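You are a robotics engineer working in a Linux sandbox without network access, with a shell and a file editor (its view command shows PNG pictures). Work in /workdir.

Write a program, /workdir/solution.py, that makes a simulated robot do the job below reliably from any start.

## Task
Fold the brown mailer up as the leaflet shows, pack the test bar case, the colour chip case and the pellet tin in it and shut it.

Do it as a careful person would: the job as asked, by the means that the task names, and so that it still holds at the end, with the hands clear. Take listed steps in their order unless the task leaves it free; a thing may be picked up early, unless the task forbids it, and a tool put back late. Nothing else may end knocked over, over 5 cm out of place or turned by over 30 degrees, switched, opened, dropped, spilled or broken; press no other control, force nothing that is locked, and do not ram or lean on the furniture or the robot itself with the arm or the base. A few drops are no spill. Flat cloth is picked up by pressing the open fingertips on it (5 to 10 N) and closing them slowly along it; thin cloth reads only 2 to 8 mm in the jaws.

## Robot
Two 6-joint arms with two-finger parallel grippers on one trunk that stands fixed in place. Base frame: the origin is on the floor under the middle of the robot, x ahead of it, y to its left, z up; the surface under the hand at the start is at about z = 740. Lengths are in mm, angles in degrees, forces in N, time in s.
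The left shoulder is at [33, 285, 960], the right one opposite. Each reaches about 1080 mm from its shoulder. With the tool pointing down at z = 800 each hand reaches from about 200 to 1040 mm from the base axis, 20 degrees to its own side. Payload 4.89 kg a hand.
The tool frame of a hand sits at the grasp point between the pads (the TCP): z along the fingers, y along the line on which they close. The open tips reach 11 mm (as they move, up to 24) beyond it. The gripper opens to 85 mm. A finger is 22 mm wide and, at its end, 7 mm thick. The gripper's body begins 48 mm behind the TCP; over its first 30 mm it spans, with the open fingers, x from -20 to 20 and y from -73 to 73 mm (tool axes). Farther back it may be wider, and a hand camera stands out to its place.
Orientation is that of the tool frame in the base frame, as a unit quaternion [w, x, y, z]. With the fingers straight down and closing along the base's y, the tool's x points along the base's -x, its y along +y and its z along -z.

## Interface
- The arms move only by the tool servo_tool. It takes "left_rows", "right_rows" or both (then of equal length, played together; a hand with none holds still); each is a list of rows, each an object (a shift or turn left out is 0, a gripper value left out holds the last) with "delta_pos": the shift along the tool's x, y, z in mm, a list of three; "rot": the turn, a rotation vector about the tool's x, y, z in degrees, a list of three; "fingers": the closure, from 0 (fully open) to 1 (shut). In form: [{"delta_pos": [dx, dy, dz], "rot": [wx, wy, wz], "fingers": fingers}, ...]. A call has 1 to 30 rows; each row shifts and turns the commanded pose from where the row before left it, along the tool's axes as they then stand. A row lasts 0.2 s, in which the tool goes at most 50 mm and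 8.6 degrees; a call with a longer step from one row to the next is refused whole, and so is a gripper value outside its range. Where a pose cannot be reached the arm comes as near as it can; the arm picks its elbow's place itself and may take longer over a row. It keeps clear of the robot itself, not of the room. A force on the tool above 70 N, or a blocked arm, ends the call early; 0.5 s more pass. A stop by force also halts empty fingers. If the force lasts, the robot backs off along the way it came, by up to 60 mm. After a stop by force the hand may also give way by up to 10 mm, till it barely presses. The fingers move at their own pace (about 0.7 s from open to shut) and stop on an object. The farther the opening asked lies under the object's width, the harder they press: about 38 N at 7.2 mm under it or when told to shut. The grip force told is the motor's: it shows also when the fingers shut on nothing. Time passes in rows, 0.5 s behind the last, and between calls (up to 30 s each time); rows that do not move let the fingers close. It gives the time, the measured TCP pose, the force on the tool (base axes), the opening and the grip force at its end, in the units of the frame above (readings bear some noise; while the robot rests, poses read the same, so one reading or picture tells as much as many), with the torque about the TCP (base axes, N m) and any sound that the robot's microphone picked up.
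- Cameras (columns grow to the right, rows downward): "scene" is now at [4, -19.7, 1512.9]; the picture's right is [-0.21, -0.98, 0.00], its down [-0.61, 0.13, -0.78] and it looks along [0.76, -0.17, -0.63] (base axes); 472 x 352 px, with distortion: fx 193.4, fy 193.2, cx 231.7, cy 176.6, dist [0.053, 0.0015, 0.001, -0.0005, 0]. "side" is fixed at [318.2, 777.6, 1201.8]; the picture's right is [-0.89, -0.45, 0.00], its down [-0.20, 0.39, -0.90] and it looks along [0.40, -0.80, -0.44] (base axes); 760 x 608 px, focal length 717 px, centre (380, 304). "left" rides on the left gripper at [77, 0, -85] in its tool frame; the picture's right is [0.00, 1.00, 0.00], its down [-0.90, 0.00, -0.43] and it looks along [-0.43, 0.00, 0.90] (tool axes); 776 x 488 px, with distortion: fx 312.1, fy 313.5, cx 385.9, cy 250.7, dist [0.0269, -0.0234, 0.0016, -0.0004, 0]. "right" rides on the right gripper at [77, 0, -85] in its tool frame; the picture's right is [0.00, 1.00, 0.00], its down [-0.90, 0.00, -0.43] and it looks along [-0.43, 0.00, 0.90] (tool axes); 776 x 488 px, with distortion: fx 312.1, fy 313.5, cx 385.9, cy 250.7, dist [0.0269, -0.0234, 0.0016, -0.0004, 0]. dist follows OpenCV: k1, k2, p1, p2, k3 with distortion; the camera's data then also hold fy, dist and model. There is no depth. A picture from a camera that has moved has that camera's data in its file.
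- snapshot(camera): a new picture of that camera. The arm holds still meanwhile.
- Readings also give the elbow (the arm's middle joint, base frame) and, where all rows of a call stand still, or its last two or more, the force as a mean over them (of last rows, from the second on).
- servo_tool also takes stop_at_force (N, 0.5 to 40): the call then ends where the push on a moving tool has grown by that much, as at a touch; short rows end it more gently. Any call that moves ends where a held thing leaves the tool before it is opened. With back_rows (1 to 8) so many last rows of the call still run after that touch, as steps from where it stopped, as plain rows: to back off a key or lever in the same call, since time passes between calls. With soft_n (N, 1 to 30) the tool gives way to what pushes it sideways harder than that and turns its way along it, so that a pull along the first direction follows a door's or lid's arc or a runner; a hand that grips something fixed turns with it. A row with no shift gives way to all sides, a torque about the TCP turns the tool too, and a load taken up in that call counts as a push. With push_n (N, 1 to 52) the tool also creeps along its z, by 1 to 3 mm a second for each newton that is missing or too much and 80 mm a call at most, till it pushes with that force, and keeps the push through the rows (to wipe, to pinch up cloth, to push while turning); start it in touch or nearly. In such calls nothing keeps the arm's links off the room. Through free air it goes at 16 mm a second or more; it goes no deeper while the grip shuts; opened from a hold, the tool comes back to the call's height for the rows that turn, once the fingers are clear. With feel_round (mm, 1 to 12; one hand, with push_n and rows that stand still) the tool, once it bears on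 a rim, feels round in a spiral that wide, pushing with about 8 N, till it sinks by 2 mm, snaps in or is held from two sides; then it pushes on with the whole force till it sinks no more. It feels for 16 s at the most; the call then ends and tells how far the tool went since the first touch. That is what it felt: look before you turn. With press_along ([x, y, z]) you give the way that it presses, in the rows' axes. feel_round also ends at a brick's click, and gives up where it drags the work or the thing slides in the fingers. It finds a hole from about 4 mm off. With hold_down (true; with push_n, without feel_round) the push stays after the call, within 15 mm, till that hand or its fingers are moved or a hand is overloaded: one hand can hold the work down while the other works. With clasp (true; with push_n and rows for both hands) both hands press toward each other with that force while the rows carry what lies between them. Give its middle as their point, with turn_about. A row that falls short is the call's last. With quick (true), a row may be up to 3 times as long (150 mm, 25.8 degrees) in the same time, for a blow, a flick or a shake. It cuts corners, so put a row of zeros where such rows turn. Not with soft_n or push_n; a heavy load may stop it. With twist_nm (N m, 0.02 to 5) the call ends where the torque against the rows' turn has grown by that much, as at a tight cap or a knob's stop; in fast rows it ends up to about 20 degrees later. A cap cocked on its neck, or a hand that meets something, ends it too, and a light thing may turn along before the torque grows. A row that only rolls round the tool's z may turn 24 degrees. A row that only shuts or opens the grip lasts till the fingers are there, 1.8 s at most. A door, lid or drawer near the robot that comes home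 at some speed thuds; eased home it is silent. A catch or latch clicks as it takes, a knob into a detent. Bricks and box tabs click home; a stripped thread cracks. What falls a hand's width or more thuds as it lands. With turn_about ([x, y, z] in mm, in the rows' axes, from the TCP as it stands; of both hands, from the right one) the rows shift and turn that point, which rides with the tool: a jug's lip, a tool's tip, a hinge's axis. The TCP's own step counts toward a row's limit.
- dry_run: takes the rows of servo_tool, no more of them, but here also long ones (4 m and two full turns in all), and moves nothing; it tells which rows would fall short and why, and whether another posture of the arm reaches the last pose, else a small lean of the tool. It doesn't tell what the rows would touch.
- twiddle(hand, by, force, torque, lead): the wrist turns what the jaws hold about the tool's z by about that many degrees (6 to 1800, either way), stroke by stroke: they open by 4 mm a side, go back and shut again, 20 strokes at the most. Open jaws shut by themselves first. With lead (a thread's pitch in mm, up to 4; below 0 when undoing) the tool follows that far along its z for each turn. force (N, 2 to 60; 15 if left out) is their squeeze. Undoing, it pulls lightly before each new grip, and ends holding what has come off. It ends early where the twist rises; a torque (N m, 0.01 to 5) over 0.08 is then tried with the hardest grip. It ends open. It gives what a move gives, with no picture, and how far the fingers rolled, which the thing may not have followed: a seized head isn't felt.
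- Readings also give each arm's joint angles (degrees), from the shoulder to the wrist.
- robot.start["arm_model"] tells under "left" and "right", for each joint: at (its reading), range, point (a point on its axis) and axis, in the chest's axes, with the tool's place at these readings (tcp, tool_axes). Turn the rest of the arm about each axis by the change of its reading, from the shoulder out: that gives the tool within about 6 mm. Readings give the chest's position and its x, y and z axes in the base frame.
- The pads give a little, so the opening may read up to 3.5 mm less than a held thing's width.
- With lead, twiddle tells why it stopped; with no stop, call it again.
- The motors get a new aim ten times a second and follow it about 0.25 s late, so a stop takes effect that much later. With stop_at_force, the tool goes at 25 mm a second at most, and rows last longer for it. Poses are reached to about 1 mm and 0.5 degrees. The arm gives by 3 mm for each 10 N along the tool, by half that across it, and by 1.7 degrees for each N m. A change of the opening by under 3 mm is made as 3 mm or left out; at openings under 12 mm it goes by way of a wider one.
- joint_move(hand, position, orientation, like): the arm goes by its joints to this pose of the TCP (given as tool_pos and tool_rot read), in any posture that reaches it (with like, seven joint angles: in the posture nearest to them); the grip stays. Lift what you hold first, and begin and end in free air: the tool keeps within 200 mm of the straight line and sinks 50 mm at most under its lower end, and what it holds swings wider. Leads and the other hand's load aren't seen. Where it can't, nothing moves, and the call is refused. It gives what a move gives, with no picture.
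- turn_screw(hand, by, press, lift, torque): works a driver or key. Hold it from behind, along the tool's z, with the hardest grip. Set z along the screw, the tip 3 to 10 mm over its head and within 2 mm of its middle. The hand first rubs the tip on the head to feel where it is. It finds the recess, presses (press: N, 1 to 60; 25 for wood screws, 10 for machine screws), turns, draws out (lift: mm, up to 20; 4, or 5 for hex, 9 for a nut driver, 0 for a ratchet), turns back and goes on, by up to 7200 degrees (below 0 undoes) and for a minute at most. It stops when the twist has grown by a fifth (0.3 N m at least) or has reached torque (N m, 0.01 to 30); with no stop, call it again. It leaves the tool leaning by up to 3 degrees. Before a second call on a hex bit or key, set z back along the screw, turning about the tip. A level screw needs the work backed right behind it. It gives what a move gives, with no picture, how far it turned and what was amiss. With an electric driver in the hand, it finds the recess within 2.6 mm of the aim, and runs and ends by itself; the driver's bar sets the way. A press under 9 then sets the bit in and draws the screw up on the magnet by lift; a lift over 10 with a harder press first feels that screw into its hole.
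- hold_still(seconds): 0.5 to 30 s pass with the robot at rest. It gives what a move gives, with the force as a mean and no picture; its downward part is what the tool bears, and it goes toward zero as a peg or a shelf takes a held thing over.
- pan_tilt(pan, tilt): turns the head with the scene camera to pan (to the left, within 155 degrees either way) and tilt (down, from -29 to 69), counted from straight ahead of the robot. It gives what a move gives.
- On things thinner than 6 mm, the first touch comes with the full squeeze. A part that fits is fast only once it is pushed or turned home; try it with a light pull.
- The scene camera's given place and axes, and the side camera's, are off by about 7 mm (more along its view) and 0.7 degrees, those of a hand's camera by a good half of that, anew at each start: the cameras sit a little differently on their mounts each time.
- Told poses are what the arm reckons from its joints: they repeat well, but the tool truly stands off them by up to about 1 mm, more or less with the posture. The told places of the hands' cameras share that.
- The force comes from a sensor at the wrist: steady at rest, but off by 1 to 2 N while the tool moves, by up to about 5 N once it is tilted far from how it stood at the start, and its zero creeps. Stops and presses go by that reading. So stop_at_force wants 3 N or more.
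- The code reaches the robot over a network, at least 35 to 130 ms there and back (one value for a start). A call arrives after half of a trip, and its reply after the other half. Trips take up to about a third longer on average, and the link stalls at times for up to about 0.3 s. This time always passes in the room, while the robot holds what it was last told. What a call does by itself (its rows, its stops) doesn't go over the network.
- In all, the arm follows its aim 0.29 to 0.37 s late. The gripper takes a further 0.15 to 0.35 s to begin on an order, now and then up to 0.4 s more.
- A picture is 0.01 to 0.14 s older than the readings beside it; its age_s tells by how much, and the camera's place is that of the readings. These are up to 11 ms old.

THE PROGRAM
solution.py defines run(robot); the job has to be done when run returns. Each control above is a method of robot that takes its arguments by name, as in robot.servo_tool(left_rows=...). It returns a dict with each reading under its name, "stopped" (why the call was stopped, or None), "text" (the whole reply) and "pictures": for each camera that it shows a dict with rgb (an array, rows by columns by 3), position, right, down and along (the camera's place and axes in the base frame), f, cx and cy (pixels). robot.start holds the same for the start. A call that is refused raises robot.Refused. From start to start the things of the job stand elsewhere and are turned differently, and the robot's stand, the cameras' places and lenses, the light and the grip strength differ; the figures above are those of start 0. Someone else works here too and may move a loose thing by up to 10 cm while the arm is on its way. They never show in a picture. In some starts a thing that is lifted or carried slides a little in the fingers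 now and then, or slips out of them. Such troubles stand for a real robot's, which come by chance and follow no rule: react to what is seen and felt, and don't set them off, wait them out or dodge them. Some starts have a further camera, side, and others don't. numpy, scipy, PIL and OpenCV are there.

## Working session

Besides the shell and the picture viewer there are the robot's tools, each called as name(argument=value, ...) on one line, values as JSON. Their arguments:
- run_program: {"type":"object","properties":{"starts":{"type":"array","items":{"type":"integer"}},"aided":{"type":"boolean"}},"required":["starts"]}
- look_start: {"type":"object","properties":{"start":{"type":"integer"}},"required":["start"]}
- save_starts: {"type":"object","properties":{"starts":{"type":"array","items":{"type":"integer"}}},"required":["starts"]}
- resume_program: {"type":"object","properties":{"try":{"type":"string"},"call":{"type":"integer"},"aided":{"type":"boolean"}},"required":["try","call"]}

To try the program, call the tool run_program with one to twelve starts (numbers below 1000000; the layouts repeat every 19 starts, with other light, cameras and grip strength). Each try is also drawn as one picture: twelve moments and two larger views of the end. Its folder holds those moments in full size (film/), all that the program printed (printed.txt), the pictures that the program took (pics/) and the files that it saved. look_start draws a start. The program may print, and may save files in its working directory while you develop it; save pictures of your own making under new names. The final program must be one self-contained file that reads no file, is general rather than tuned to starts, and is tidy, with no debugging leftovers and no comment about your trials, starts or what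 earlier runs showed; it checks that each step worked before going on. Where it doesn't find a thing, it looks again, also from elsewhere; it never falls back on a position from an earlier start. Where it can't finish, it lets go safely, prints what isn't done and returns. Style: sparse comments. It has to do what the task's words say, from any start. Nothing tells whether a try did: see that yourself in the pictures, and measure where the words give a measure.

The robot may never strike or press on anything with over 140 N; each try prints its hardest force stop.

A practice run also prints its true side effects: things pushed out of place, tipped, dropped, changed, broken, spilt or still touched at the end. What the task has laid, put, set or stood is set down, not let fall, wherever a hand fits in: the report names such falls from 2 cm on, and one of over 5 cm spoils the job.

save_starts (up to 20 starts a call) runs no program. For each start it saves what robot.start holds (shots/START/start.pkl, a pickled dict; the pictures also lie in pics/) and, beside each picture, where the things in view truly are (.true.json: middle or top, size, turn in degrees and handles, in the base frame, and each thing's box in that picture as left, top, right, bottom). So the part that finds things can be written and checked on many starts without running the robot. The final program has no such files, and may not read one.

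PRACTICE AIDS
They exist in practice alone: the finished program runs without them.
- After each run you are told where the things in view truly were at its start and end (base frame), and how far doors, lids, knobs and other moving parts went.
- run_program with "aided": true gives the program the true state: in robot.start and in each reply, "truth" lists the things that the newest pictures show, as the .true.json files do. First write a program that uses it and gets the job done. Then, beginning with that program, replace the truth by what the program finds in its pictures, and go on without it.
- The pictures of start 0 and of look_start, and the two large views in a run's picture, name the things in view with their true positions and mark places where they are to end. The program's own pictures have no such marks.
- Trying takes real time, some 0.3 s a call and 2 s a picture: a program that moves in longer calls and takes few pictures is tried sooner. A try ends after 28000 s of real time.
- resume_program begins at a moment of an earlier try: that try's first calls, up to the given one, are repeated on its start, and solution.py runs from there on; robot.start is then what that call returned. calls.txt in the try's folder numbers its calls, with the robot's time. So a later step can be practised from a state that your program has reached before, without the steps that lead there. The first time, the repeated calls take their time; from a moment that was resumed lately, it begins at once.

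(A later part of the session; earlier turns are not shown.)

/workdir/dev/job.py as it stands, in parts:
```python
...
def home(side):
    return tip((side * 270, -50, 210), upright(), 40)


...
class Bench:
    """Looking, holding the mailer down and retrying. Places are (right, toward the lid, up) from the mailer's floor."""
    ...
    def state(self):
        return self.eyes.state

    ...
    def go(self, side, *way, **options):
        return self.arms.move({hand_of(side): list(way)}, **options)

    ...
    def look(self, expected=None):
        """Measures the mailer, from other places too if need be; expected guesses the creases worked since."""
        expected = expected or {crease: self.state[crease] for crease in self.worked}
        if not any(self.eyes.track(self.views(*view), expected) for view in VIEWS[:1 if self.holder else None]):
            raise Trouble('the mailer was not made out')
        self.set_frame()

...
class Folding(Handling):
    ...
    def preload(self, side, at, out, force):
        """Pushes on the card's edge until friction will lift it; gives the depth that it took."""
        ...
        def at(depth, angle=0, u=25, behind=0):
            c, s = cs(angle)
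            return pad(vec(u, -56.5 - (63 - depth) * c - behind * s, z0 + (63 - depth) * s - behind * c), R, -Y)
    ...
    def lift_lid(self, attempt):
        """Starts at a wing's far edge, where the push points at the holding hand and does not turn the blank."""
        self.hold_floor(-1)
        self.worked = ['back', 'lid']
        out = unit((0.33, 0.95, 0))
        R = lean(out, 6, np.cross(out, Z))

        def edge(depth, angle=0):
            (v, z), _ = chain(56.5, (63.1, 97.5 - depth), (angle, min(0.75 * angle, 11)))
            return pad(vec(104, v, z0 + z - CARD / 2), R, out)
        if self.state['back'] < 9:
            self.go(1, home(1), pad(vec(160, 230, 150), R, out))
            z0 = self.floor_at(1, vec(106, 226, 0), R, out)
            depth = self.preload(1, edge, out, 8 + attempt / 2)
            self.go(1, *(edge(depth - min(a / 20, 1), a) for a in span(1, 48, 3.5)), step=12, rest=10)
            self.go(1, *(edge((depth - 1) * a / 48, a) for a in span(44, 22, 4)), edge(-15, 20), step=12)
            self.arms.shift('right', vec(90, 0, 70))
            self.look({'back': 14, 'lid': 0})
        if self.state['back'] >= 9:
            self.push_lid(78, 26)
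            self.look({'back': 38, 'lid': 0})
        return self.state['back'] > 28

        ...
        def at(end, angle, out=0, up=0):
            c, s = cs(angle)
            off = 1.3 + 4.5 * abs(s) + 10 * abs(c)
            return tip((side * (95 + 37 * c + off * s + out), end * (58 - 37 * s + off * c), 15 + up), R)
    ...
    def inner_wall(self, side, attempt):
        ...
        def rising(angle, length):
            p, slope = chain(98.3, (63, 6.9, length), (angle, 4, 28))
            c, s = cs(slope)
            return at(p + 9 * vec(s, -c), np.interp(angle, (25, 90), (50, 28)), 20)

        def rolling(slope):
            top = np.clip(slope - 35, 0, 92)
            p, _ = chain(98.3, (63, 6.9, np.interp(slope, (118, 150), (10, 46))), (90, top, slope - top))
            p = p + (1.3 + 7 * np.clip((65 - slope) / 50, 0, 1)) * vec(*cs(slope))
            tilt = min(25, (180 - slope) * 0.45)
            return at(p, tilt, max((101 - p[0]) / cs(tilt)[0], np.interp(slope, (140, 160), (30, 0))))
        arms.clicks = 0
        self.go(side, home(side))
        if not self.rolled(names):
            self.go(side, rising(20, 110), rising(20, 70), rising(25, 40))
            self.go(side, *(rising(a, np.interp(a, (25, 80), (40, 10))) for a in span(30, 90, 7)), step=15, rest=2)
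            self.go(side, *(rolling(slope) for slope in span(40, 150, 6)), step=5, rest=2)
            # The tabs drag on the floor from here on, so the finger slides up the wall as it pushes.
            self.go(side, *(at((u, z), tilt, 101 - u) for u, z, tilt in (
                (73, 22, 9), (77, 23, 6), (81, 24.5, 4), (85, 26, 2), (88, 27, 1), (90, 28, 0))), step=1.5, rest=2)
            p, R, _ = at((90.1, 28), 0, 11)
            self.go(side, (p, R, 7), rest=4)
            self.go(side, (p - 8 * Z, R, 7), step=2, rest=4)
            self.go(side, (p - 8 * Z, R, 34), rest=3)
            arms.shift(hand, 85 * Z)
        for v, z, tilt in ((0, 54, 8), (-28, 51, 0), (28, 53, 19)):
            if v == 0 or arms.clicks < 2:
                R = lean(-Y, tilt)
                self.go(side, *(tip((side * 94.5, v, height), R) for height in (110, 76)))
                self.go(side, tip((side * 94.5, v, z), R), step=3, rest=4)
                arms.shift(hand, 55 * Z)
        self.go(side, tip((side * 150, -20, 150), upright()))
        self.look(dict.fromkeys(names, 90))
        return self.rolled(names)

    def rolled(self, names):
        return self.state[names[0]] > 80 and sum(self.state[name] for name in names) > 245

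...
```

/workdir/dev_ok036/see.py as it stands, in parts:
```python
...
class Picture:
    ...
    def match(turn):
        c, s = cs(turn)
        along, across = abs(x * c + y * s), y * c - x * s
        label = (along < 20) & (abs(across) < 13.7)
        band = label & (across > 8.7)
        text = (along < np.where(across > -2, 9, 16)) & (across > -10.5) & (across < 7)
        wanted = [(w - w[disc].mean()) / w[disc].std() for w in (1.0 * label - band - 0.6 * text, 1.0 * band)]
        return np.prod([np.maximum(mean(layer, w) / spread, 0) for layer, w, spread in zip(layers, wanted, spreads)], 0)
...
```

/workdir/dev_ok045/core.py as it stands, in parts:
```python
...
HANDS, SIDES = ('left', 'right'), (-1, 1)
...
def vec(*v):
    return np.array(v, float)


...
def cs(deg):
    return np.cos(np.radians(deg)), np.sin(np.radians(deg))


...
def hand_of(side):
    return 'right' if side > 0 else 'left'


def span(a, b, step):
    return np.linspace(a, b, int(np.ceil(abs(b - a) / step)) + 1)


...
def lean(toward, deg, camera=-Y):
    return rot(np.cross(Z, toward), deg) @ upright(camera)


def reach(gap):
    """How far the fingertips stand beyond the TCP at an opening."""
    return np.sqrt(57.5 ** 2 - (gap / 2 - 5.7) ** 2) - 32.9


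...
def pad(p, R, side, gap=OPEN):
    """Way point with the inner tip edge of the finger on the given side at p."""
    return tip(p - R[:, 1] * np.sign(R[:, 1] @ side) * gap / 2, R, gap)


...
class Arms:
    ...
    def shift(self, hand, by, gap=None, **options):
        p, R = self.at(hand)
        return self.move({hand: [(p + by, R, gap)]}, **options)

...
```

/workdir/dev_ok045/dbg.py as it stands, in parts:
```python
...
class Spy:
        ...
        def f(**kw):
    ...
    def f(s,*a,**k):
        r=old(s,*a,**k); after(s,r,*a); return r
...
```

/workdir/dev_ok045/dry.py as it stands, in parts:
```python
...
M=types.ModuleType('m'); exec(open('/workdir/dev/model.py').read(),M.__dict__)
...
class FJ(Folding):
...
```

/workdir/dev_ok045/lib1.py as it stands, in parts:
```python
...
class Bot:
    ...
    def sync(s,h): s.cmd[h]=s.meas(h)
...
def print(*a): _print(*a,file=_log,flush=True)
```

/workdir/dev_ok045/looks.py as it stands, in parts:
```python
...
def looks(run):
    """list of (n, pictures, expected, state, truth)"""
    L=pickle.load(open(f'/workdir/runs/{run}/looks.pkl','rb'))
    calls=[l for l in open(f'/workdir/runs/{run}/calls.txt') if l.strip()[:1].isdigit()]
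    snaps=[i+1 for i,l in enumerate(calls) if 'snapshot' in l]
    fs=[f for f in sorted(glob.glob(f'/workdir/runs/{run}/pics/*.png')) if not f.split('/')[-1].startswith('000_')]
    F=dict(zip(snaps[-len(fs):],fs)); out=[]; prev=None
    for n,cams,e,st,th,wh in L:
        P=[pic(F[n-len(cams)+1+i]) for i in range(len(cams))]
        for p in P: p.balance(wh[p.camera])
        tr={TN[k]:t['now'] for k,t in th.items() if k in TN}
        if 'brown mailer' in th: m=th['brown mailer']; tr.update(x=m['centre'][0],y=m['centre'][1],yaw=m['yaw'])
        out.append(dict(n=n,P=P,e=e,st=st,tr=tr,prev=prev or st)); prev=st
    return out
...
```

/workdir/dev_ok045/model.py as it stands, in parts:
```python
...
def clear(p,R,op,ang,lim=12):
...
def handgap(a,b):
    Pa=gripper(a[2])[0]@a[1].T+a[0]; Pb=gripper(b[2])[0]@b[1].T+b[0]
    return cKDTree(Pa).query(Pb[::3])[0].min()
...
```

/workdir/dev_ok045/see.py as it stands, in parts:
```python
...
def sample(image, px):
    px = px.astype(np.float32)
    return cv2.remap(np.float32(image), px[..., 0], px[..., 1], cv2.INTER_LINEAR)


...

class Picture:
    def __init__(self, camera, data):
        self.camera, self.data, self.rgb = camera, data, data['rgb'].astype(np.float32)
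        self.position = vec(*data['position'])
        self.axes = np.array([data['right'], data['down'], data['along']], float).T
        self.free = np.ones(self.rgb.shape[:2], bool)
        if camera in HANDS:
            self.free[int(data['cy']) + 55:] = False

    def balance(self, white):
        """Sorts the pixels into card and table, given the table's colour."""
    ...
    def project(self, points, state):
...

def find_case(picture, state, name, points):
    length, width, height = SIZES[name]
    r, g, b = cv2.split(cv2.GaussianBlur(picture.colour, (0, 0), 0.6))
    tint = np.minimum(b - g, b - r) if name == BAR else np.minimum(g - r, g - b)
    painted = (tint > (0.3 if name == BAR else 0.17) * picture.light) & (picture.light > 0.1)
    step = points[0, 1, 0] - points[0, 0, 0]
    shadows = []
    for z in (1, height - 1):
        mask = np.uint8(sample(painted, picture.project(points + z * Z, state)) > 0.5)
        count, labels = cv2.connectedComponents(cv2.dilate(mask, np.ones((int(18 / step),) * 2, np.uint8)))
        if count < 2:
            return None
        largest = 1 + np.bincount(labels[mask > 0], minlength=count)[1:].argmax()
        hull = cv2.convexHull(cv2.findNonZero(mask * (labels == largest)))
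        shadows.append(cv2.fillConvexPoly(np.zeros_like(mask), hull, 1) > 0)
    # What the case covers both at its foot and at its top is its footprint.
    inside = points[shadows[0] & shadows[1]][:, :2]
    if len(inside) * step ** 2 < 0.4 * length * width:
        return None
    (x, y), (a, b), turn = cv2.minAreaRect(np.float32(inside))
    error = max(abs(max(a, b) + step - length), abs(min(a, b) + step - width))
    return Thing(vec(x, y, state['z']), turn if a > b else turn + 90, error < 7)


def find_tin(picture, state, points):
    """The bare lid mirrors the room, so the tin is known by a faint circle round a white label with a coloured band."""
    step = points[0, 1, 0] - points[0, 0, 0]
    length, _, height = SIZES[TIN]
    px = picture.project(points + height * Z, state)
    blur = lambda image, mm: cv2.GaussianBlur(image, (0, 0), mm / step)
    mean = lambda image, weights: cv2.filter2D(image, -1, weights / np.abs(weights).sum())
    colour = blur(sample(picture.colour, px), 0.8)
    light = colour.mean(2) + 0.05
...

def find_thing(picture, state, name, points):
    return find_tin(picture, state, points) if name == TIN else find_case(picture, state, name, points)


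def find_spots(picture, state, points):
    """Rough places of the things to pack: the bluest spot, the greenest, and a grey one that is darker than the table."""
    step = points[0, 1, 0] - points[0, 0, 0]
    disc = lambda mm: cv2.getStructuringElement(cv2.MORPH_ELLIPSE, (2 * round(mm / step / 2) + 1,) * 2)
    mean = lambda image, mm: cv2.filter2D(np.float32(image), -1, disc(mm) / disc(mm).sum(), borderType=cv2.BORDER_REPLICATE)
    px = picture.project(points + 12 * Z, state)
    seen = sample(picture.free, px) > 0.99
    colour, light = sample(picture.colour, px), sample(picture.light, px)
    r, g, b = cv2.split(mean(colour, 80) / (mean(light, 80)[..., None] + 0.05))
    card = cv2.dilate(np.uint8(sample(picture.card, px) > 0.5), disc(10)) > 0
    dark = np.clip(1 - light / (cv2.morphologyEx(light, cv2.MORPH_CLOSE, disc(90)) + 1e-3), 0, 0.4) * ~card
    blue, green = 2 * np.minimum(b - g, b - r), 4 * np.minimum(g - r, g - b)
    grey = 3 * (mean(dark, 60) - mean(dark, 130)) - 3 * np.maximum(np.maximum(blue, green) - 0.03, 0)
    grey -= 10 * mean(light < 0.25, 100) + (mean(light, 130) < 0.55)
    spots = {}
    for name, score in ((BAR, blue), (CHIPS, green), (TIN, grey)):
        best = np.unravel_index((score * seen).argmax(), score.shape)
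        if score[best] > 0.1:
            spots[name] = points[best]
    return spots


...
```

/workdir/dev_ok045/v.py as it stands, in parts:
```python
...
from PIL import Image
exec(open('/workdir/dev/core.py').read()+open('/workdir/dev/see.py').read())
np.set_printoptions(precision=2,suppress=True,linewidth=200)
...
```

```bash
cd /workdir && python3 - <<'E'
s=open('dev/job.py').read()
s=s.replace("depth = self.preload(1, edge, out, 8 + attempt / 2)","depth = self.preload(1, edge, out, 9.5 + attempt / 2)")
a=s.index("        arms.clicks = 0\n"); b=s.index("        for v, z, tilt in ((0, 54, 8)")
s=s[:a]+'''
        def righting(angle):
            c, s = cs(angle)
            p = vec(side * (98.3 + 50 * c + 1.5 * s), -14, 1.3 + 50 * s - 1.5 * c)
            return pad(p, lean(out, np.interp(angle, (25, 90), (50, 25))), out, 70)
        self.go(side, home(side))
        if self.state[names[1]] + self.state[names[2]] < 100:
            arms.clicks, slope = 0, 40
            self.go(side, rising(20, 110), rising(20, 70), rising(25, 40))
            self.go(side, *(rising(a, np.interp(a, (25, 80), (40, 10))) for a in span(30, 90, 7)), step=15, rest=2)
        else:
            # A wall that is rolled but not locked may have sprung outward.
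            (p, R, gap), slope = righting(25), 120
            self.go(side, (p + 70 * out + 30 * Z, R, gap), *(righting(a) for a in span(25, 90, 7)), step=15, rest=2)
        self.go(side, *(rolling(a) for a in span(slope, 150, 6)), step=5, rest=2)
        # The tabs drag on the floor from here on, so the finger slides up the wall as it pushes.
        self.go(side, *(at((u, z), tilt, 101 - u) for u, z, tilt in (
            (73, 22, 9), (77, 23, 6), (81, 24.5, 4), (85, 26, 2), (88, 27, 1), (90, 28, 0))), step=1.5, rest=2)
        p, R, _ = at((90.1, 28), 0, 11)
        self.go(side, (p, R, 1), rest=7)
        self.go(side, (p - 8 * Z, R, 1), step=2, rest=4)
        self.go(side, (p - 8 * Z, R, 34), rest=3)
        arms.shift(hand, 85 * Z)
'''+s[b:]
s=s.replace('''        self.look(dict.fromkeys(names, 90))
        return self.rolled(names)
''','''        self.look(dict.fromkeys(names, 90))
        return arms.clicks >= 2 and self.rolled(names)
''')
open('dev/job.py','w').write(s)
E
cat > tmp/d5.py <<'E'
exec(open('/workdir/dev/dry.py').read())
for side,n in ((1,'R'),(-1,'L')):
    h=hand_of(side)
    J=FJ(back=89,lid=0,**{h+' wall':90,h+' top':90,h+' inner':90}); J.inner_wall(side,1)
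    A={'F':90,'B':89,'lid':0,**{m+k:90 for m in 'LR' for k in ('FE','BE')},'LO':45,'RO':45,'LT':3,'LI':20,'RT':3,'RI':20}
    A.update({n+'O':45,n+'T':50,n+'I':70})
    rec=J.arms.rec; 
    k=[i for i,r in enumerate(rec) if r[0]==h and abs(r[3]-70)<.1]
    hold=[r for r in rec if r[0]!=h][-1:]
    for i in k[::2]:
        _,p,R,g=rec[i]; f=p+R[:,2]*reach(g)+R[:,1]*np.sign(R[:,1]@(side*X))*g/2
        a=np.degrees(np.arctan2(f[2]-1.3,abs(f[0])-98.3))
        A[n+'O']=max(42,a+1.7) if abs(f[0])<150 else 42
        print(n,np.int32(f),round(A[n+'O']),{k:v for k,v in M.clear(p,R,g,A,8).items()},round(M.handgap(hold[0][1:],(p,R,g))))
E
OMP_NUM_THREADS=1 python3 tmp/d5.py | cut -c1-220
```

```text
R [302 -48 209] 42 {} 225
R [296 -46 197] 42 {} 222
R [290 -43 185] 42 {} 219
R [284 -41 172] 42 {} 213
R [277 -38 160] 42 {} 206
R [271 -35 148] 42 {} 198
R [265 -33 136] 42 {} 191
R [258 -30 124] 42 {} 184
R [252 -28 113] 42 {} 178
R [245 -25 101] 42 {} 171
R [238 -23  90] 42 {} 165
R [231 -20  78] 42 {} 160
R [224 -17  67] 42 {} 155
R [217 -15  56] 42 {} 151
R [208 -14  48] 42 {} 143
R [198 -14  44] 42 {} 132
R [187 -14  39] 42 {} 121
R [176 -14  34] 42 {} 110
R [165 -14  30] 42 {} 100
R [155 -14  25] 42 {} 90
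R [144 -14  21] 42 {'RI:p': 7.7} 80
R [141 -14  26] 42 {} 74
R [138 -14  30] 42 {'RO:p': 3.0, 'RT:p': 3.0} 69
R [135 -14  35] 44 {'RO:p': -0.5, 'RO:f': 6.0, 'RT:p': -0.3, 'RT:f': 6.0, 'RI:p': 4.5} 63
R [130 -14  39] 51 {'RO:p': 0.2, 'RO:f': 6.8, 'RT:p': 0.6, 'RT:f': 6.9, 'RI:p': 5.8} 56
R [126 -14  42] 57 {'RO:p': 0.2, 'RO:f': 7.3, 'RT:p': 1.5, 'RT:f': 7.8, 'RI:p': 7.0} 50
R [121 -14  45] 64 {'RO:p': 0.2, 'RO:f': 7.7, 'RT:p': 2.3} 43
R [116 -14  47] 70 {'RO:p': 0.2, 'RT:p': 3.1} 37
R [111 -14  49] 77 {'RO:p': 0.2, 'RT:p': 3.9} 30
R [105 -14  50] 83 {'RO:p': 0.1, 'RT:p': 4.7} 23
R [ 99 -14  51] 90 {'RFE:p': 3.5, 'RO:p': 0.1, 'RT:p': 5.6} 17
L [-302  -48  209] 42 {} 225
L [-296  -46  197] 42 {} 222
L [-290  -43  185] 42 {} 219
L [-284  -41  172] 42 {} 213
L [-277  -38  160] 42 {} 206
L [-271  -35  148] 42 {} 198
L [-265  -33  136] 42 {} 191
L [-258  -30  124] 42 {} 184
L [-252  -28  113] 42 {} 178
L [-245  -25  101] 42 {} 171
L [-238  -23   90] 42 {} 165
L [-231  -20   78] 42 {} 160
L [-224  -17   67] 42 {} 155
L [-217  -15   56] 42 {} 150
L [-208  -14   48] 42 {} 143
L [-198  -14   44] 42 {} 132
L [-187  -14   39] 42 {} 121
L [-176  -14   34] 42 {} 110
L [-165  -14   30] 42 {} 99
L [-155  -14   25] 42 {} 89
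L [-144  -14   21] 42 {'LI:p': 7.7} 79
L [-141  -14   26] 42 {} 74
L [-138  -14   30] 42 {'LO:p': 3.0, 'LT:p': 3.0} 68
L [-135  -14   35] 44 {'LO:p': -0.5, 'LO:f': 6.0, 'LT:p': -0.3, 'LT:f': 6.0, 'LI:p': 4.5} 62
L [-130  -14   39] 51 {'LO:p': 0.2, 'LO:f': 6.8, 'LT:p': 0.6, 'LT:f': 6.9, 'LI:p': 5.8} 56
L [-126  -14   42] 57 {'LO:p': 0.2, 'LO:f': 7.3, 'LT:p': 1.5, 'LT:f': 7.8, 'LI:p': 7.0} 49
L [-121  -14   45] 64 {'LO:p': 0.2, 'LO:f': 7.7, 'LT:p': 2.3} 42
L [-116  -14   47] 70 {'LO:p': 0.2, 'LT:p': 3.1} 36
L [-111  -14   49] 77 {'LO:p': 0.2, 'LT:p': 3.9} 29
L [-105  -14   50] 83 {'LO:p': 0.1, 'LT:p': 4.7} 23
L [-99 -14  51] 90 {'LFE:p': 3.5, 'LO:p': 0.1, 'LT:p': 5.6} 18
```

```bash
cd /workdir && python3 - <<'E'
s=open('dev/job.py').read()
s=s.replace("return pad(p, lean(out, np.interp(angle, (25, 90), (50, 25))), out, 70)","return pad(p, lean(out, np.interp(angle, (25, 90), (50, 25))), out, np.interp(angle, (45, 90), (70, 40)))")
open('dev/job.py','w').write(s)
E
cat > dev/w_sync.py <<'E'
_i2=Bench.__init__
def init2(s,robot):
    _i2(s,robot); s.holder=None; s.arms.sync(*HANDS)
Bench.__init__=init2
E
./B 'from=046_start42:lock the left inner:lock the right inner wall' with=w_sync until='pack the test bar case'
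```

```text
lock the left inner wall call 251
```

resume_program(try="046_start42", call=262, aided=true)

```text
start 42: the program ran to its end; ended at 757 s after 43 calls; force stops 0; side effects: parcel is still touched; picture: runs/047_start42/film.png
truly, at the start (base frame, mm): brown mailer middle [731.0, 6.0, 741.0], turned -97.0 degrees; test bar case middle [694.0, 476.0, 749.0], turned -69.0 degrees; brown mailer inside top [735.0, 6.0, 743.0], turned -97.0 degrees; colour chip case middle [861.0, 442.0, 748.0], turned 20.0 degrees; pellet tin middle [645.0, -272.0, 749.0], turned 32.0 degrees; brown mailer right front ear middle [631.0, -103.0, 741.0], turned to -0.0 degrees (shut 90.0, open 0.0); brown mailer right inner wall middle [707.0, -192.0, 741.0], turned to 0.0 degrees (shut 90.0, open 0.0); brown mailer left inner wall middle [755.0, 204.0, 741.0], turned to 0.0 degrees (shut 90.0, open 0.0); brown mailer right wall top middle [711.0, -157.0, 741.0], turned to 0.0 degrees (shut 90.0, open 0.0); brown mailer right outer wall middle [716.0, -123.0, 741.0], turned to -0.0 degrees (shut 90.0, open 0.0); brown mailer left wall top middle [751.0, 170.0, 741.0], turned to 0.0 degrees (shut 90.0, open 0.0); brown mailer left front ear middle [660.0, 136.0, 741.0], turned to -0.0 degrees (shut 90.0, open 0.0); brown mailer left outer wall middle [747.0, 135.0, 741.0], turned to -0.0 degrees (shut 90.0, open 0.0); brown mailer front wall middle [644.0, 17.0, 741.0], turned to 0.0 degrees (shut 90.0, open 0.0); brown mailer right back ear middle [803.0, -123.0, 741.0], turned to 0.0 degrees (shut 90.0, open 0.0); brown mailer left back ear middle [832.0, 115.0, 741.0], turned to 0.0 degrees (shut 90.0, open 0.0)
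truly, at the end (base frame, mm): brown mailer middle [638.0, -2.0, 741.0], turned -90.0 degrees; test bar case middle [694.0, 476.0, 749.0], turned -69.0 degrees; brown mailer inside top [642.0, -2.0, 743.0], turned -90.0 degrees; colour chip case middle [861.0, 442.0, 748.0], turned 20.0 degrees; pellet tin middle [655.0, -361.0, 749.0], turned 32.0 degrees; brown mailer right inner wall middle [637.0, -93.0, 773.0], turned to 86.5 degrees (shut 90.0, open 0.0); brown mailer front wall middle [581.0, -1.0, 773.0], turned to 89.3 degrees (shut 90.0, open 0.0); brown mailer right outer wall middle [637.0, -100.0, 773.0], turned to 89.6 degrees (shut 90.0, open 0.0); brown mailer right front ear middle [605.0, -97.0, 772.0], turned to 89.5 degrees (shut 90.0, open 0.0); brown mailer back wall middle [694.0, -2.0, 773.0], turned to 89.3 degrees (shut 90.0, open 0.0); brown mailer right wall top middle [637.0, -97.0, 804.0], turned to 92.9 degrees (shut 90.0, open 0.0); brown mailer right back ear middle [669.0, -97.0, 772.0], turned to 89.5 degrees (shut 90.0, open 0.0); brown mailer lid middle [696.0, -2.0, 859.0], turned to -0.1 degrees (shut 90.0, open 0.0); brown mailer left inner wall middle [638.0, 90.0, 774.0], turned to 92.7 degrees (shut 90.0, open 0.0); brown mailer left front ear middle [606.0, 94.0, 772.0], turned to 89.5 degrees (shut 90.0, open 0.0); brown mailer left outer wall middle [638.0, 97.0, 773.0], turned to 89.6 degrees (shut 90.0, open 0.0)
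truly, parts that move: brown mailer right front ear turns from 90 (shut) to 0 (open) degrees: -0 at the start, -59.5 to 150.8 on the way, 89.5 at the end; brown mailer right inner wall turns from 90 (shut) to 0 (open) degrees: 0 at the start, 0 to 110.8 on the way, 86.5 at the end; brown mailer left inner wall turns from 90 (shut) to 0 (open) degrees: 0 at the start, 0 to 110.3 on the way, 92.7 at the end; brown mailer right wall top turns from 90 (shut) to 0 (open) degrees: 0 at the start, -0.1 to 94.5 on the way, 92.9 at the end; brown mailer right outer wall turns from 90 (shut) to 0 (open) degrees: -0 at the start, -0 to 90.3 on the way, 89.6 at the end; brown mailer left wall top turns from 90 (shut) to 0 (open) degrees: 0 at the start, -1.5 to 98.1 on the way, 86.6 at the end; brown mailer left front ear turns from 90 (shut) to 0 (open) degrees: -0 at the start, -59.5 to 148.8 on the way, 89.5 at the end; brown mailer left outer wall turns from 90 (shut) to 0 (open) degrees: -0 at the start, -0 to 90.3 on the way, 89.6 at the end
```

```bash
cd /workdir && cut -c1-170 runs/047_start42/log.txt
```

```text
STEP lock the right inner wall call 251 t=647
   c 252 servo t=651 l:[-33.7 -20.1 108.8] F=[ 0.7  1.2 -0.5] o=0.0 
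   c 253 servo t=655 l:[-34.3  -6.5  38.7] F=[-0.3  1.6  1. ] o=0.0 
   c 254 servo t=657 l:[-34.5  -4.2  28.1] F=[0.3 1.5 1.6] o=0.0 touch
   c 255 servo t=660 l:[-34.4  -4.4  27.3] F=[-4.7 -8.5 45.2] o=0.0 
   c 256 servo t=662 r:[176.   51.7 288.4] F=[-2.1  0.3  1. ] o=85.2 
  look #257 q=0.63 at=[635.8  -0.7 -90.3] err=[-0.2  1.3  0.7] LI=24/19
   c 258 servo t=666 r:[270.4 -49.7 233.2] F=[-0.3 -0.5 -1.1] o=40.4 
   c 259 servo t=672 r:[ 91.4 -14.5  80.6] F=[-0.1 -0.2 -0.4] o=40.4  right top=51 right inner=65 right wall=90
   c 260 servo t=676 r:[ 89.9 -14.5  43.3] F=[-0.1 -0.8  0.7] o=35.6  right inner=82 right wall=87 right top=67
   c 261 servo t=679 r:[ 95.6 -14.5  51. ] F=[ 0.6 -1.  -5. ] o=12.8  right top=70 right inner=105 right wall=90
   c 262 servo t=682 r:[ 96.8 -14.4  51.8] F=[ 3.  -2.6 -2.8] o=9.6  right top=69 right inner=111 right wall=90
   c 263 servo t=684 r:[ 96.6 -14.1  51.1] F=[ 3.7 -4.7 12.5] o=9.6  right top=74 right inner=107 right wall=90
   c 264 servo t=687 r:[ 96.7 -13.8  50.8] F=[-1.  -0.5 -1. ] o=34.4  right top=74 right inner=105 right wall=90
   c 265 servo t=688 r:[ 95.7 -14.4 129.6] F=[-0.3 -0.5 -1.3] o=34.4  right top=74 right inner=105 right wall=90
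   c 266 servo t=690 r:[ 94.6  -3.9 100.2] F=[-0.7 -0.6 -0.5] o=0.0  right top=74 right inner=105 right wall=90
  SOUND 267 click, click
   c 267 servo t=693 r:[93.4 -3.5 89.7] F=[-1.  -3.8 24.5] o=0.0  right top=94 right inner=86 right wall=90
   c 268 servo t=694 r:[ 94.5  -4.  132.6] F=[-0.7 -0.7 -1.6] o=0.0  right top=93 right inner=86 right wall=90
   c 269 servo t=695 r:[149.7 -20.8 174.8] F=[-0.3 -0.5 -1.1] o=0.0  right top=93 right inner=86
   c 270 servo t=698 r:[177.7  52.  287.1] F=[-1.8  0.2  0.8] o=85.2  right inner=86 right wall=90
  look #271 q=0.76 at=[636.   -1.4 -90.6] err=[-1.   1.6  0.4] RW=89/90 RT=90 RI=90/86
STEP lean the lid back from the right wall call 271 t=698
STEP lock the left inner wall call 271 t=698
   c 272 servo t=701 l:[-34.6 -24.8 117.9] F=[ 0.7  1.  -0.3] o=0.0 
   c 273 servo t=704 l:[-270.3  -50.2  233.1] F=[ 0.9  0.6 -0.3] o=40.0 
   c 274 servo t=709 r:[ 34.  -20.3 108.8] F=[-0.9 -0.4 -0.6] o=0.0 
   c 275 servo t=712 r:[34.3 -7.8 39. ] F=[-0.7 -0.2 -0.5] o=0.0 
   c 276 servo t=715 r:[34.3 -5.3 28.6] F=[-0.7  0.6  0.6] o=0.0 touch
   c 277 servo t=717 r:[34.1 -5.3 27.7] F=[ 4.8 -9.4 44.5] o=0.0 
   c 278 servo t=720 l:[-177.2   51.5  287.1] F=[-0.5  0.8  0.5] o=84.8 
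  look #279 q=0.82 at=[635.1  -1.9 -90.8] err=[-0.9  1.1  0.2] 
   c 280 servo t=723 l:[-270.   -50.4  233.6] F=[-0.3  1.3 -0.1] o=39.6 
   c 281 servo t=725 l:[-214.9  -15.1   68.4] F=[0.9 0.  1.1] o=19.6  left inner=19 left top=1 left wall=45
   c 282 servo t=728 l:[-119.5  -15.2  102.3] F=[-0.1  0.9  0.9] o=19.6  left inner=21 left top=3 left wall=88
   c 283 servo t=735 l:[-88.6 -15.8  44.9] F=[0.4 1.3 2. ] o=34.4  left wall=89 left inner=49 left top=98
   c 284 servo t=738 l:[-93.  -15.6  51.3] F=[ 4.5  2.6 -5.6] o=13.6  left top=72 left inner=102 left wall=90
   c 285 servo t=741 l:[-94.8 -15.6  51.9] F=[-1.7  0.9 -5.9] o=9.6  left top=70 left inner=110 left wall=90
   c 286 servo t=743 l:[-94.8 -15.5  51.8] F=[-2.6 -3.6 13.2] o=9.6  left top=70 left inner=110 left wall=90
   c 287 servo t=746 l:[-94.9 -15.2  51.5] F=[ 0.5  1.8 -0.6] o=34.4  left top=75 left inner=104 left wall=90
   c 288 servo t=747 l:[-94.9 -15.  130.2] F=[ 0.4  0.8 -0.8] o=34.4  left top=75 left inner=104 left wall=90
   c 289 servo t=748 l:[-94.1  -4.9 101.4] F=[ 0.2  0.9 -0.2] o=0.0  left top=75 left inner=104 left wall=90
  SOUND 290 click, click
   c 290 servo t=751 l:[-92.9  -4.8  90. ] F=[ 0.7 -2.6 24.2] o=0.0  left top=86 left inner=94 left wall=90
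   c 291 servo t=752 l:[-94.2  -5.2 134.1] F=[ 0.5  0.6 -0.8] o=0.0  left top=87 left inner=93 left wall=90
   c 292 servo t=754 l:[-149.2  -21.5  175.2] F=[-0.1  2.  -0.2] o=0.0  left inner=93 left top=87
   c 293 servo t=757 l:[-176.5   50.9  288.1] F=[0.1 0.5 0.2] o=85.2  left inner=93 left wall=90
  look #294 q=0.76 at=[636.4  -0.4 -90.8] err=[-1.6  1.6 -0.8] LW=91/90 LT=90 LI=90/93
STEP lean the lid back from the left wall call 294 t=757
STEP pack the test bar case call 294 t=757
END t=757 real=168
```

```bash
cd /workdir && sed -i 's/self.go(side, (p - 8 \* Z, R, 1), step=2, rest=4)/self.go(side, (p - 13 * Z, R, 1), step=2, rest=4)/' dev/job.py && grep -n "p - 13\|p - 8" dev/job.py; awk '/^STEP pack the pellet/{p=1} /^STEP bend the left/{p=0} p' runs/046_start39/log.txt | grep -v "^   c" | cut -c1-150; for s in 38 41 43; do echo == $s;  awk '/^STEP pack the test/{p=1} /^STEP bend the left/{p=0} p' runs/046_start$s/log.txt | grep -v "^   c" | cut -c1-150; done
```

```text
583:        self.go(side, (p - 13 * Z, R, 1), step=2, rest=4)
584:        self.go(side, (p - 8 * Z, R, 34), rest=3)
STEP pack the pellet tin call 350 t=846
  look #353 q=0.62 at=[616.5   2.6 -91.9] err=[-0.5 -0.4  0.1] RBE=83/90
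  see 356 pell (array([382. ,  82.8]), True) (array([-1.3, -0.9]), False, 749.0, 0)
  see 358 pell (array([381.3,  83.4]), True) (array([-0.7, -0.3]), False, 749.0, 0)
pack the pellet tin: the pellet tin was not gripped squarely
  look #369 q=0.69 at=[616.8   2.7 -91.8] err=[-0.2 -0.3  0.2] RBE=83/90
  see 372 pell (array([341.3,  36.6]), True) (array([-1.4, -1.6]), False, 749.0, 0)
  see 374 pell (array([340.4,  36.5]), True) (array([-1.4, -0.7]), False, 749.0, 0)
  see 376 pell (array([340.7,  37.2]), True) (array([-0.8, -1. ]), False, 749.0, 0)
  see 389 pell (array([-4.2,  0.1]), True) (array([ 0. , -1.1]), False, 752.0, 0)
STEP draw the test bar case in call 389 t=922
  see 391 test (array([-54.2,   6.9]), np.False_) (array([-0.6, -8.4]), 0.0, 752.0, 0)
STEP draw the colour chip case in call 391 t=924
  see 394 colo (array([59.5,  2.4]), np.True_) (array([-0.7, -0.9]), 0.3, 751.0, 0)
  look #400 q=0.84 at=[616.5   2.9 -91.6] err=[-0.5 -0.1  0.4] 
  see 408 colo (array([49.8,  4. ]), np.True_) (array([-0.9, -0. ]), 3.0, 751.0, 0)
== 38
STEP pack the test bar case call 247 t=641
  look #252 q=0.80 at=[619.6  -9.8 -89.2] err=[ 1.6  1.2 -0.2] LBE=85/90
  see 255 test (array([-367.9,   88.5]), np.True_) (array([1.8, 1.4]), -0.1, 749.0, 0)
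  see 257 test (array([-367.9,   89.1]), np.True_) (array([2.4, 1.3]), -0.1, 749.0, 0)
  see 273 test (array([-62.7,   2.6]), np.True_) (array([1.4, 2. ]), -0.1, 752.0, 0)
STEP pack the colour chip case call 273 t=696
  look #276 q=0.74 at=[619.  -10.  -89.2] err=[ 1.   1.  -0.2] LBE=85/90
  see 279 colo (array([-390.5,  -64.3]), np.True_) (array([2.4, 1.5]), 0.6, 748.0, 0)
  see 281 colo (array([-390. ,  -63.7]), np.True_) (array([3. , 1.1]), 0.6, 748.0, 0)
  see 297 colo (array([57.4,  3.4]), np.True_) (array([ 1.2, -0.3]), 0.0, 751.0, 0)
STEP pack the pellet tin call 297 t=747
  look #300 q=0.80 at=[619.2 -10.1 -89.3] err=[ 1.2  0.9 -0.3] LBE=84/90
  see 303 pell (array([430.1,   2.3]), True) (array([1. , 1.9]), False, 749.0, 0)
  see 305 pell (array([430.4,   3.8]), True) (array([2.5, 1.6]), False, 749.0, 0)
  see 318 pell (array([-4.8,  2.7]), True) (array([1.9, 1.7]), False, 752.0, 0)
STEP draw the test bar case in call 318 t=789
  see 320 test (array([-61.6,   3.8]), np.True_) (array([1.3, 0.6]), -1.0, 752.0, 0)
  look #326 q=0.82 at=[620.1 -10.9 -89.6] err=[ 1.1 -0.9  0.4] 
  see 334 test (array([-53.5,   4.3]), np.True_) (array([2.1, 0.6]), -2.0, 752.0, 0)
STEP draw the colour chip case in call 334 t=829
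  see 337 colo (array([54.2,  4.1]), np.True_) (array([1.6, 1.9]), 0.0, 751.0, 0)
== 41
STEP pack the test bar case call 229 t=601
  look #234 q=0.62 at=[548.9  -6.8 -89.7] err=[-0.1  0.2  0.3] 
  see 237 test (array([-385.1,  -91.8]), np.True_) (array([ 1.3, -0.1]), 0.3, 749.0, 0)
  see 239 test (array([-385.4,  -90.9]), np.True_) (array([2.2, 0.2]), 0.4, 749.0, 0)
  see 255 test (array([-61.4,   1.8]), np.True_) (array([0.4, 0.6]), -1.0, 752.0, 0)
STEP pack the colour chip case call 255 t=656
  look #258 q=0.62 at=[549.3  -6.6 -89.8] err=[0.3 0.4 0.2] 
  see 261 colo (array([-315.1,  216.3]), np.True_) (array([1.3, 0.4]), 0.3, 748.0, 0)
  see 263 colo (array([-315.8,  216.3]), np.True_) (array([1.2, 1.1]), 0.3, 748.0, 0)
  see 279 colo (array([56.9,  4.2]), np.True_) (array([1.7, 0.5]), 1.0, 751.0, 0)
STEP pack the pellet tin call 279 t=711
  look #282 q=0.65 at=[549.3  -6.7 -89.8] err=[0.3 0.3 0.2] RBE=85/90
  see 285 pell (array([366.2, 175.7]), True) (array([1.4, 1.7]), False, 749.0, 0)
  see 287 pell (array([366.5, 177.2]), True) (array([2.9, 1.4]), False, 749.0, 0)
  see 300 pell (array([-5.7, -0.9]), True) (array([ 1.4, -0. ]), False, 752.0, 0)
STEP draw the test bar case in call 300 t=755
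  see 302 test (array([-59.5,   1.3]), np.True_) (array([ 0.4, -1.2]), -1.0, 752.0, 0)
  look #308 q=0.80 at=[550.   -8.4 -89.8] err=[ 1.  -1.4  0.2] RBE=85/90
  see 316 test (array([-52.7,   3.4]), np.True_) (array([ 1.1, -1.7]), -1.0, 752.0, 0)
STEP draw the colour chip case in call 316 t=795
  see 319 colo (array([53.8,  4.5]), np.True_) (array([1.6, 1.8]), 1.0, 751.0, 0)
== 43
STEP pack the test bar case call 280 t=678
  look #285 q=0.82 at=[634.2  -0.7 -90.6] err=[ 0.2  0.3 -0.6] LBE=84/90 LI=90/85
  see 288 test (array([-380. ,   57.3]), np.True_) (array([0.9, 0.6]), 0.1, 749.0, 0)
  see 290 test (array([-377.5,   57.3]), np.True_) (array([ 0.8, -1.9]), 0.2, 749.0, 0)
  see 306 test (array([-63.2,   3.9]), np.True_) (array([-0.2,  1.4]), -1.0, 752.0, 0)
STEP pack the colour chip case call 306 t=732
  look #309 q=0.79 at=[634.4  -0.8 -90.6] err=[ 0.4  0.2 -0.6] LBE=85/90 LI=90/85
  see 312 colo (array([-302.3,  219.3]), np.True_) (array([0.8, 1.2]), -0.3, 748.0, 0)
  see 314 colo (array([-300.1,  219.7]), np.True_) (array([ 1.2, -1. ]), -0.3, 748.0, 0)
  see 330 colo (array([58.3,  1.1]), np.True_) (array([ 0.9, -0.1]), 2.0, 751.0, 0)
STEP pack the pellet tin call 330 t=783
  look #333 q=0.84 at=[634.2  -0.7 -90.6] err=[ 0.2  0.3 -0.6] LBE=84/90 LI=90/85
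  see 336 pell (array([381.2, 266.2]), True) (array([1.2, 0.3]), False, 749.0, 0)
  see 338 pell (array([381.5, 265.9]), True) (array([ 0.9, -0. ]), False, 749.0, 0)
  see 351 pell (array([-4.8,  0.9]), True) (array([1.2, 0.1]), False, 752.0, 0)
STEP draw the test bar case in call 351 t=825
  see 353 test (array([-62.7,   5.7]), np.True_) (array([0.6, 1. ]), 0.0, 752.0, 0)
  look #359 q=0.87 at=[634.8  -1.1 -91.4] err=[-0.2 -0.1 -0.4] RBE=86/90
  see 367 test (array([-51.5,   3.7]), np.True_) (array([ 0.7, -0.7]), 0.0, 752.0, 0)
STEP draw the colour chip case in call 367 t=865
  see 370 colo (array([56.6,  2.5]), np.True_) (array([-0.2,  0.2]), 2.0, 751.0, 0)
  look #376 q=0.79 at=[635.3   1.  -90.7] err=[-0.7  1.   0.3] LBE=82/90 LI=90/85
  see 384 colo (array([50.2,  4.4]), np.True_) (array([1. , 0.8]), 2.0, 751.0, 0)
```

```bash
cd /workdir && ls runs/046_start39/pics | grep "^39[01]\|^38" ; grep -h "see.*False_" runs/04[46]*/log.txt | cut -c1-140; grep -l "see.*False_" runs/04[46]*/log.txt; python3 -c "
from PIL import Image
import glob
f=sorted(glob.glob('/workdir/runs/046_start39/pics/*png')); print(len(f), f[-22:])"
```

```text
383_left.json
383_left.png
385_left.json
385_left.png
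  see 391 test (array([-54.2,   6.9]), np.False_) (array([-0.6, -8.4]), 0.0, 752.0, 0)
  see 337 test (array([-44.6,   4.3]), np.False_) (array([-0.8, -8.5]), 1.0, 752.0, 0)
runs/046_start39/log.txt
runs/046_start48/log.txt
84 ['/workdir/runs/046_start39/pics/402_right.png', '/workdir/runs/046_start39/pics/404_left.png', '/workdir/runs/046_start39/pics/405_right.png', '/workdir/runs/046_start39/pics/408_right.png', '/workdir/runs/046_start39/pics/410_right.png', '/workdir/runs/046_start39/pics/420_left.png', '/workdir/runs/046_start39/pics/421_right.png', '/workdir/runs/046_start39/pics/424_right.png', '/workdir/runs/046_start39/pics/427_right.png', '/workdir/runs/046_start39/pics/429_right.png', '/workdir/runs/046_start39/pics/442_left.png', '/workdir/runs/046_start39/pics/444_left.png', '/workdir/runs/046_start39/pics/447_right.png', '/workdir/runs/046_start39/pics/454_right.png', '/workdir/runs/046_start39/pics/462_right.png', '/workdir/runs/046_start39/pics/467_left.png', '/workdir/runs/046_start39/pics/474_left.png', '/workdir/runs/046_start39/pics/481_right.png', '/workdir/runs/046_start39/pics/490_right.png', '/workdir/runs/046_start39/pics/496_right.png', '/workdir/runs/046_start39/pics/512_left.png', '/workdir/runs/046_start39/pics/513_right.png']
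```

```bash
cd /workdir && cat > tmp/v2.py <<'E'
# nth snapshot -> file
import sys,glob,re
from PIL import Image
def pic(run,call):
    C=open(f'/workdir/runs/{run}/calls.txt').read().split('\n')
    sn=[int(re.match(r'\s*(\d+)',l)[1]) for l in C if 'snapshot' in l]
    f=sorted(x for x in glob.glob(f'/workdir/runs/{run}/pics/*png') if '/000_' not in x)
    return f[sn.index(call)]
if __name__=='__main__':
    ims=[Image.open(pic(a.split('@')[0],int(a.split('@')[1]))).crop((230,40,550,300)).resize((640,520),Image.LANCZOS) for a in sys.argv[1:]]
    W=Image.new('RGB',(640*len(ims),520)); [W.paste(i,(640*k,0)) for k,i in enumerate(ims)]; W.save('/workdir/tmp/v2.png')
E
python3 tmp/v2.py 046_start39@391 046_start48@337
```

```text
(no output)
```

View /workdir/tmp/v2.png

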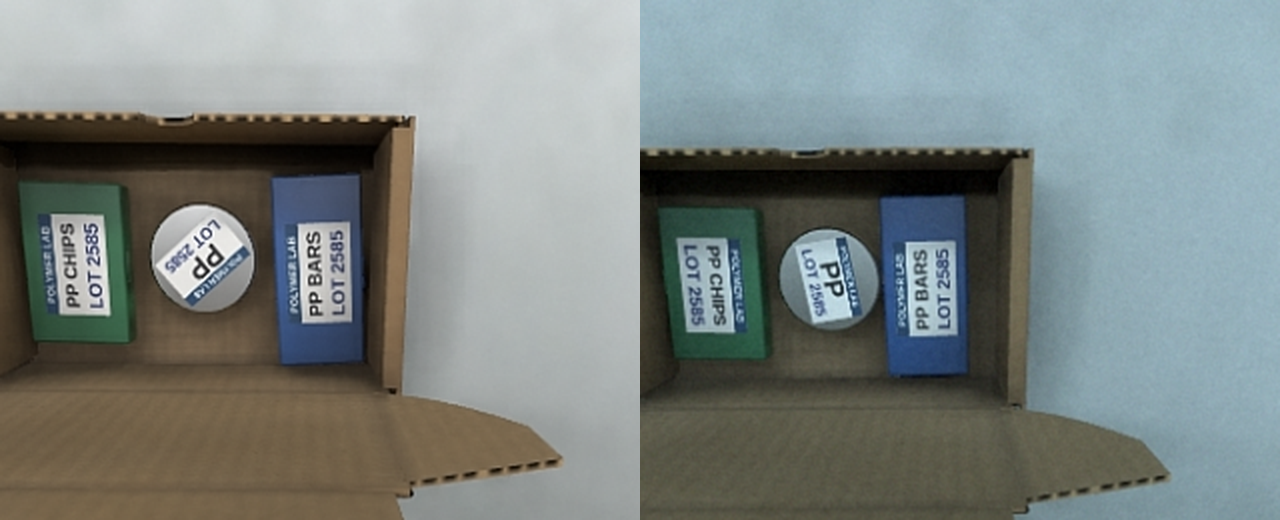

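```bash
cd /workdir && python3 - <<'E'
s=open('dev/see.py').read()
old='''        mask = np.uint8(sample(painted, picture.project(points + z * Z, state)) > 0.5)
        count, labels = cv2.connectedComponents(cv2.dilate(mask, np.ones((int(18 / step),) * 2, np.uint8)))
'''
new='''        mask = np.uint8(sample(painted, picture.project(points + z * Z, state)) > 0.5)
        # Thin strips go, for the labels of the other things have a blue band.
        mask = cv2.morphologyEx(mask, cv2.MORPH_OPEN, disc(8 / step))
        count, labels = cv2.connectedComponents(cv2.dilate(mask, np.ones((int(48 / step),) * 2, np.uint8)))
'''
assert old in s
s=s.replace(old,new)
s=s.replace('''    disc = lambda mm: cv2.getStructuringElement(cv2.MORPH_ELLIPSE, (2 * round(mm / step / 2) + 1,) * 2)
    mean = lambda image, mm: cv2.filter2D(np.float32(image), -1, disc(mm) / disc(mm).sum(), borderType=cv2.BORDER_REPLICATE)
''','''    mean = lambda image, mm: cv2.filter2D(np.float32(image), -1, disc(mm / step) / disc(mm / step).sum(),
                                          borderType=cv2.BORDER_REPLICATE)
''')
s=s.replace("> 0.5), disc(10)) > 0","> 0.5), disc(10 / step)) > 0").replace("cv2.MORPH_CLOSE, disc(90))","cv2.MORPH_CLOSE, disc(90 / step))")
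s=s.replace('''class Picture:''','''def disc(width):
    return cv2.getStructuringElement(cv2.MORPH_ELLIPSE, (2 * round(width / 2) + 1,) * 2)


class Picture:''')
a=s.index('def find_tin'); b=s.index('def find_thing')
t=s[a:b].replace('disc','top')
s=s[:a]+t+s[b:]
open('dev/see.py','w').write(s)
E
cat > tmp/c1.py <<'E'
import glob,re,json,pickle,sys
from PIL import Image
def load(dev):
    g={}; exec(''.join(open(f'/workdir/{dev}/{f}.py').read() for f in ('core','see')),g); return g
O,N=load('dev_ok045'),load('dev'); np=O['np']
D=[]
for d in sorted(glob.glob('runs/04[46]*')):
    sn=[int(re.match(r'\s*(\d+)',l)[1]) for l in open(d+'/calls.txt') if 'snapshot' in l]
    f=sorted(x for x in glob.glob(d+'/pics/*png') if '/000_' not in x)
    LK=pickle.load(open(d+'/looks.pkl','rb'))
    for l in open(d+'/log.txt'):
        m=re.match(r'  see (\d+) (test|colo) \(array\(\[(.*?)\]\), np.(\w+)_\) \(array\(\[(.*?)\]',l)
        if not m: continue
        n=int(m[1]); lk=[x for x in LK if x[0]<n]
        if not lk: continue
        st,wh=lk[-1][3],lk[-1][5]; fn=f[sn.index(n)]; cam=fn[:-4].split('_')[-1]
        data=json.load(open(fn[:-3]+'json')); data['rgb']=np.array(Image.open(fn).convert('RGB'))
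        uv=eval(m[3]); place=np.array([st['x'],st['y'],st['z']])+O['rot'](O['Z'],st['yaw'])@[*uv,0]
        name=O['BAR'] if m[2]=='test' else O['CHIPS']; r=[]
        for G in (O,N):
            P=G['Picture'](cam,data); P.balance(wh[cam]); r.append(G['find_case'](P,st,name,G['grid'](place,150,150,.9,st['z'])))
        if None in r: print(d,n,r); continue
        dd=np.linalg.norm(r[0].place-r[1].place); dy=abs(O['wrap'](r[0].yaw-r[1].yaw,180)); D.append((dd,dy))
        if dd>1.2 or dy>1.5 or not r[1].sure: print(d,n,m[2],'diff',(r[1].place-r[0].place).round(1),round(dy,1),r[0].sure,r[1].sure,'olderr',m[5])
print(len(D),np.mean(D,0))
E
OMP_NUM_THREADS=1 python3 tmp/c1.py
```

```text
runs/044_start20 333 test diff [-0.4 -1.2  0. ] 1.6 True True olderr 1.5, 1.6
runs/044_start20 357 colo diff [10.7 -0.6  0. ] 3.2 True False olderr 0.5, 0.5
runs/044_start25 332 colo diff [2.7 0.  0. ] 0.0 True True olderr  1.2, -0.7
runs/044_start26 323 colo diff [ 3.6 -0.   0. ] 0.0 True True olderr  0.2, -1.3
runs/044_start27 330 colo diff [ 3.6 -0.5  0. ] 0.0 True True olderr -0.8, -0.6
runs/044_start31 305 [Thing(place=array([636.55126953,  57.48913574, 739.14316975]), yaw=180.0, sure=np.True_), None]
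runs/044_start31 329 colo diff [3.1 0.  0. ] 0.0 True True olderr 1.8, 0.4
runs/044_start32 294 colo diff [-0.3  0.1  0. ] 1.8 True True olderr 0.4, 1.4
runs/044_start32 312 colo diff [2.2 0.  0. ] 0.0 True True olderr 0.9, 0.2
runs/046_start38 297 colo diff [ 1.4 -0.   0. ] 0.0 True True olderr  1.2, -0.3
runs/046_start38 320 test diff [ 0.5 -0.4  0. ] 2.6 True True olderr 1.3, 0.6
runs/046_start39 350 colo diff [ 2.7 -0.   0. ] 0.0 True True olderr -0.5, -2.4
runs/046_start39 391 test diff [-0.1  6.9  0. ] 1.4 False True olderr -0.6, -8.4
runs/046_start39 394 colo diff [4.1 0.  0. ] 0.0 True True olderr -0.7, -0.9
runs/046_start39 408 colo diff [4.4 1.6 0. ] 6.7 True True olderr -0.9, -0. 
runs/046_start40 338 test diff [ 0.9 -1.2  0. ] 0.8 True True olderr 0.9, 1.8
runs/046_start40 385 test diff [ 0.1 -1.4  0. ] 0.8 True True olderr 0.7, 1.1
runs/046_start40 399 test diff [-0.4  1.6  0. ] 3.8 False True olderr  1., -1.
runs/046_start41 302 test diff [-0.3  0.5  0. ] 2.4 True True olderr  0.4, -1.2
runs/046_start41 316 test diff [-0.2  6.1  0. ] 0.0 False True olderr  1.1, -1.7
runs/046_start41 319 colo diff [ 2.2 -0.4  0. ] 0.0 True True olderr 1.6, 1.8
runs/046_start42 370 test diff [1.3 1.3 0. ] 0.0 True True olderr -1.2, -0.4
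runs/046_start42 373 colo diff [1.3 0.  0. ] 0.0 True True olderr -1. ,  0.5
runs/046_start43 330 colo diff [ 4.5 -0.   0. ] 0.0 True False olderr  0.9, -0.1
runs/046_start43 353 test diff [-0.5 -1.4  0. ] 1.5 True True olderr 0.6, 1. 
runs/046_start43 367 test diff [-0.  -2.5  0. ] 4.1 True True olderr  0.7, -0.7
runs/046_start43 370 colo diff [ 5.9 -0.2  0. ] 2.2 True False olderr -0.2,  0.2
runs/046_start43 384 colo diff [ 0.4 -0.6  0. ] 2.6 True True olderr 1. , 0.8
runs/046_start48 323 test diff [ 1.8 -0.9  0. ] 0.0 True True olderr -1. ,  0.1
runs/046_start48 337 test diff [0.  6.7 0. ] 0.0 False True olderr -0.8, -8.5
runs/046_start48 340 colo diff [3.  0.1 0. ] 0.0 True True olderr -0.7, -2. 
runs/046_start48 354 colo diff [ 1.7 -0.2  0. ] 2.2 True True olderr -0.3, -0.7
runs/046_start49 295 test diff [ 0.5 -0.3  0. ] 1.8 True True olderr -0.4,  0.9
runs/046_start49 342 test diff [ 1.2 -0.5  0. ] 1.6 True True olderr -0.9,  0. 
runs/046_start49 373 colo diff [ 1.3 -0.4  0. ] 0.0 True True olderr -0.5,  0.1
runs/046_start50 329 colo diff [ 9.9 -0.   0. ] 0.0 True False olderr  0.1, -1.2
runs/046_start50 369 colo diff [2.1 0.7 0. ] 3.0 True True olderr 0. , 0.6
runs/046_start50 383 colo diff [ 3.6 -0.   0. ] 0.0 True True olderr -0.4,  1.1
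runs/046_start52 318 test diff [ 5.4 -1.3  0. ] 0.0 True False olderr 0.6, 0.7
runs/046_start52 342 colo diff [ 4.3 -0.2  0. ] 0.1 True True olderr -0. , -1.2
runs/046_start52 382 colo diff [ 1.  -0.8  0. ] 3.2 True True olderr -0.8, -0.5
runs/046_start56 381 colo diff [ 2.8 -0.1  0. ] 0.1 True True olderr  0.7, -0.6
runs/046_start56 418 [Thing(place=array([640.12371826,  51.91120911, 739.73529814]), yaw=0.0, sure=np.True_), None]
runs/046_start56 421 colo diff [2.7 0.  0. ] 0.0 True True olderr  0.7, -0.1
runs/046_start57 298 test diff [ 1.2 -0.8  0. ] 2.1 True True olderr -0.3,  2.3
runs/046_start57 364 test diff [ 0.5 -0.5  0. ] 2.6 True True olderr 0.5, 0.7
runs/046_start57 378 test diff [-0.4 -0.4  0. ] 3.0 True True olderr 0.3, 0.4
192 [0.88788498 0.37164125]
```

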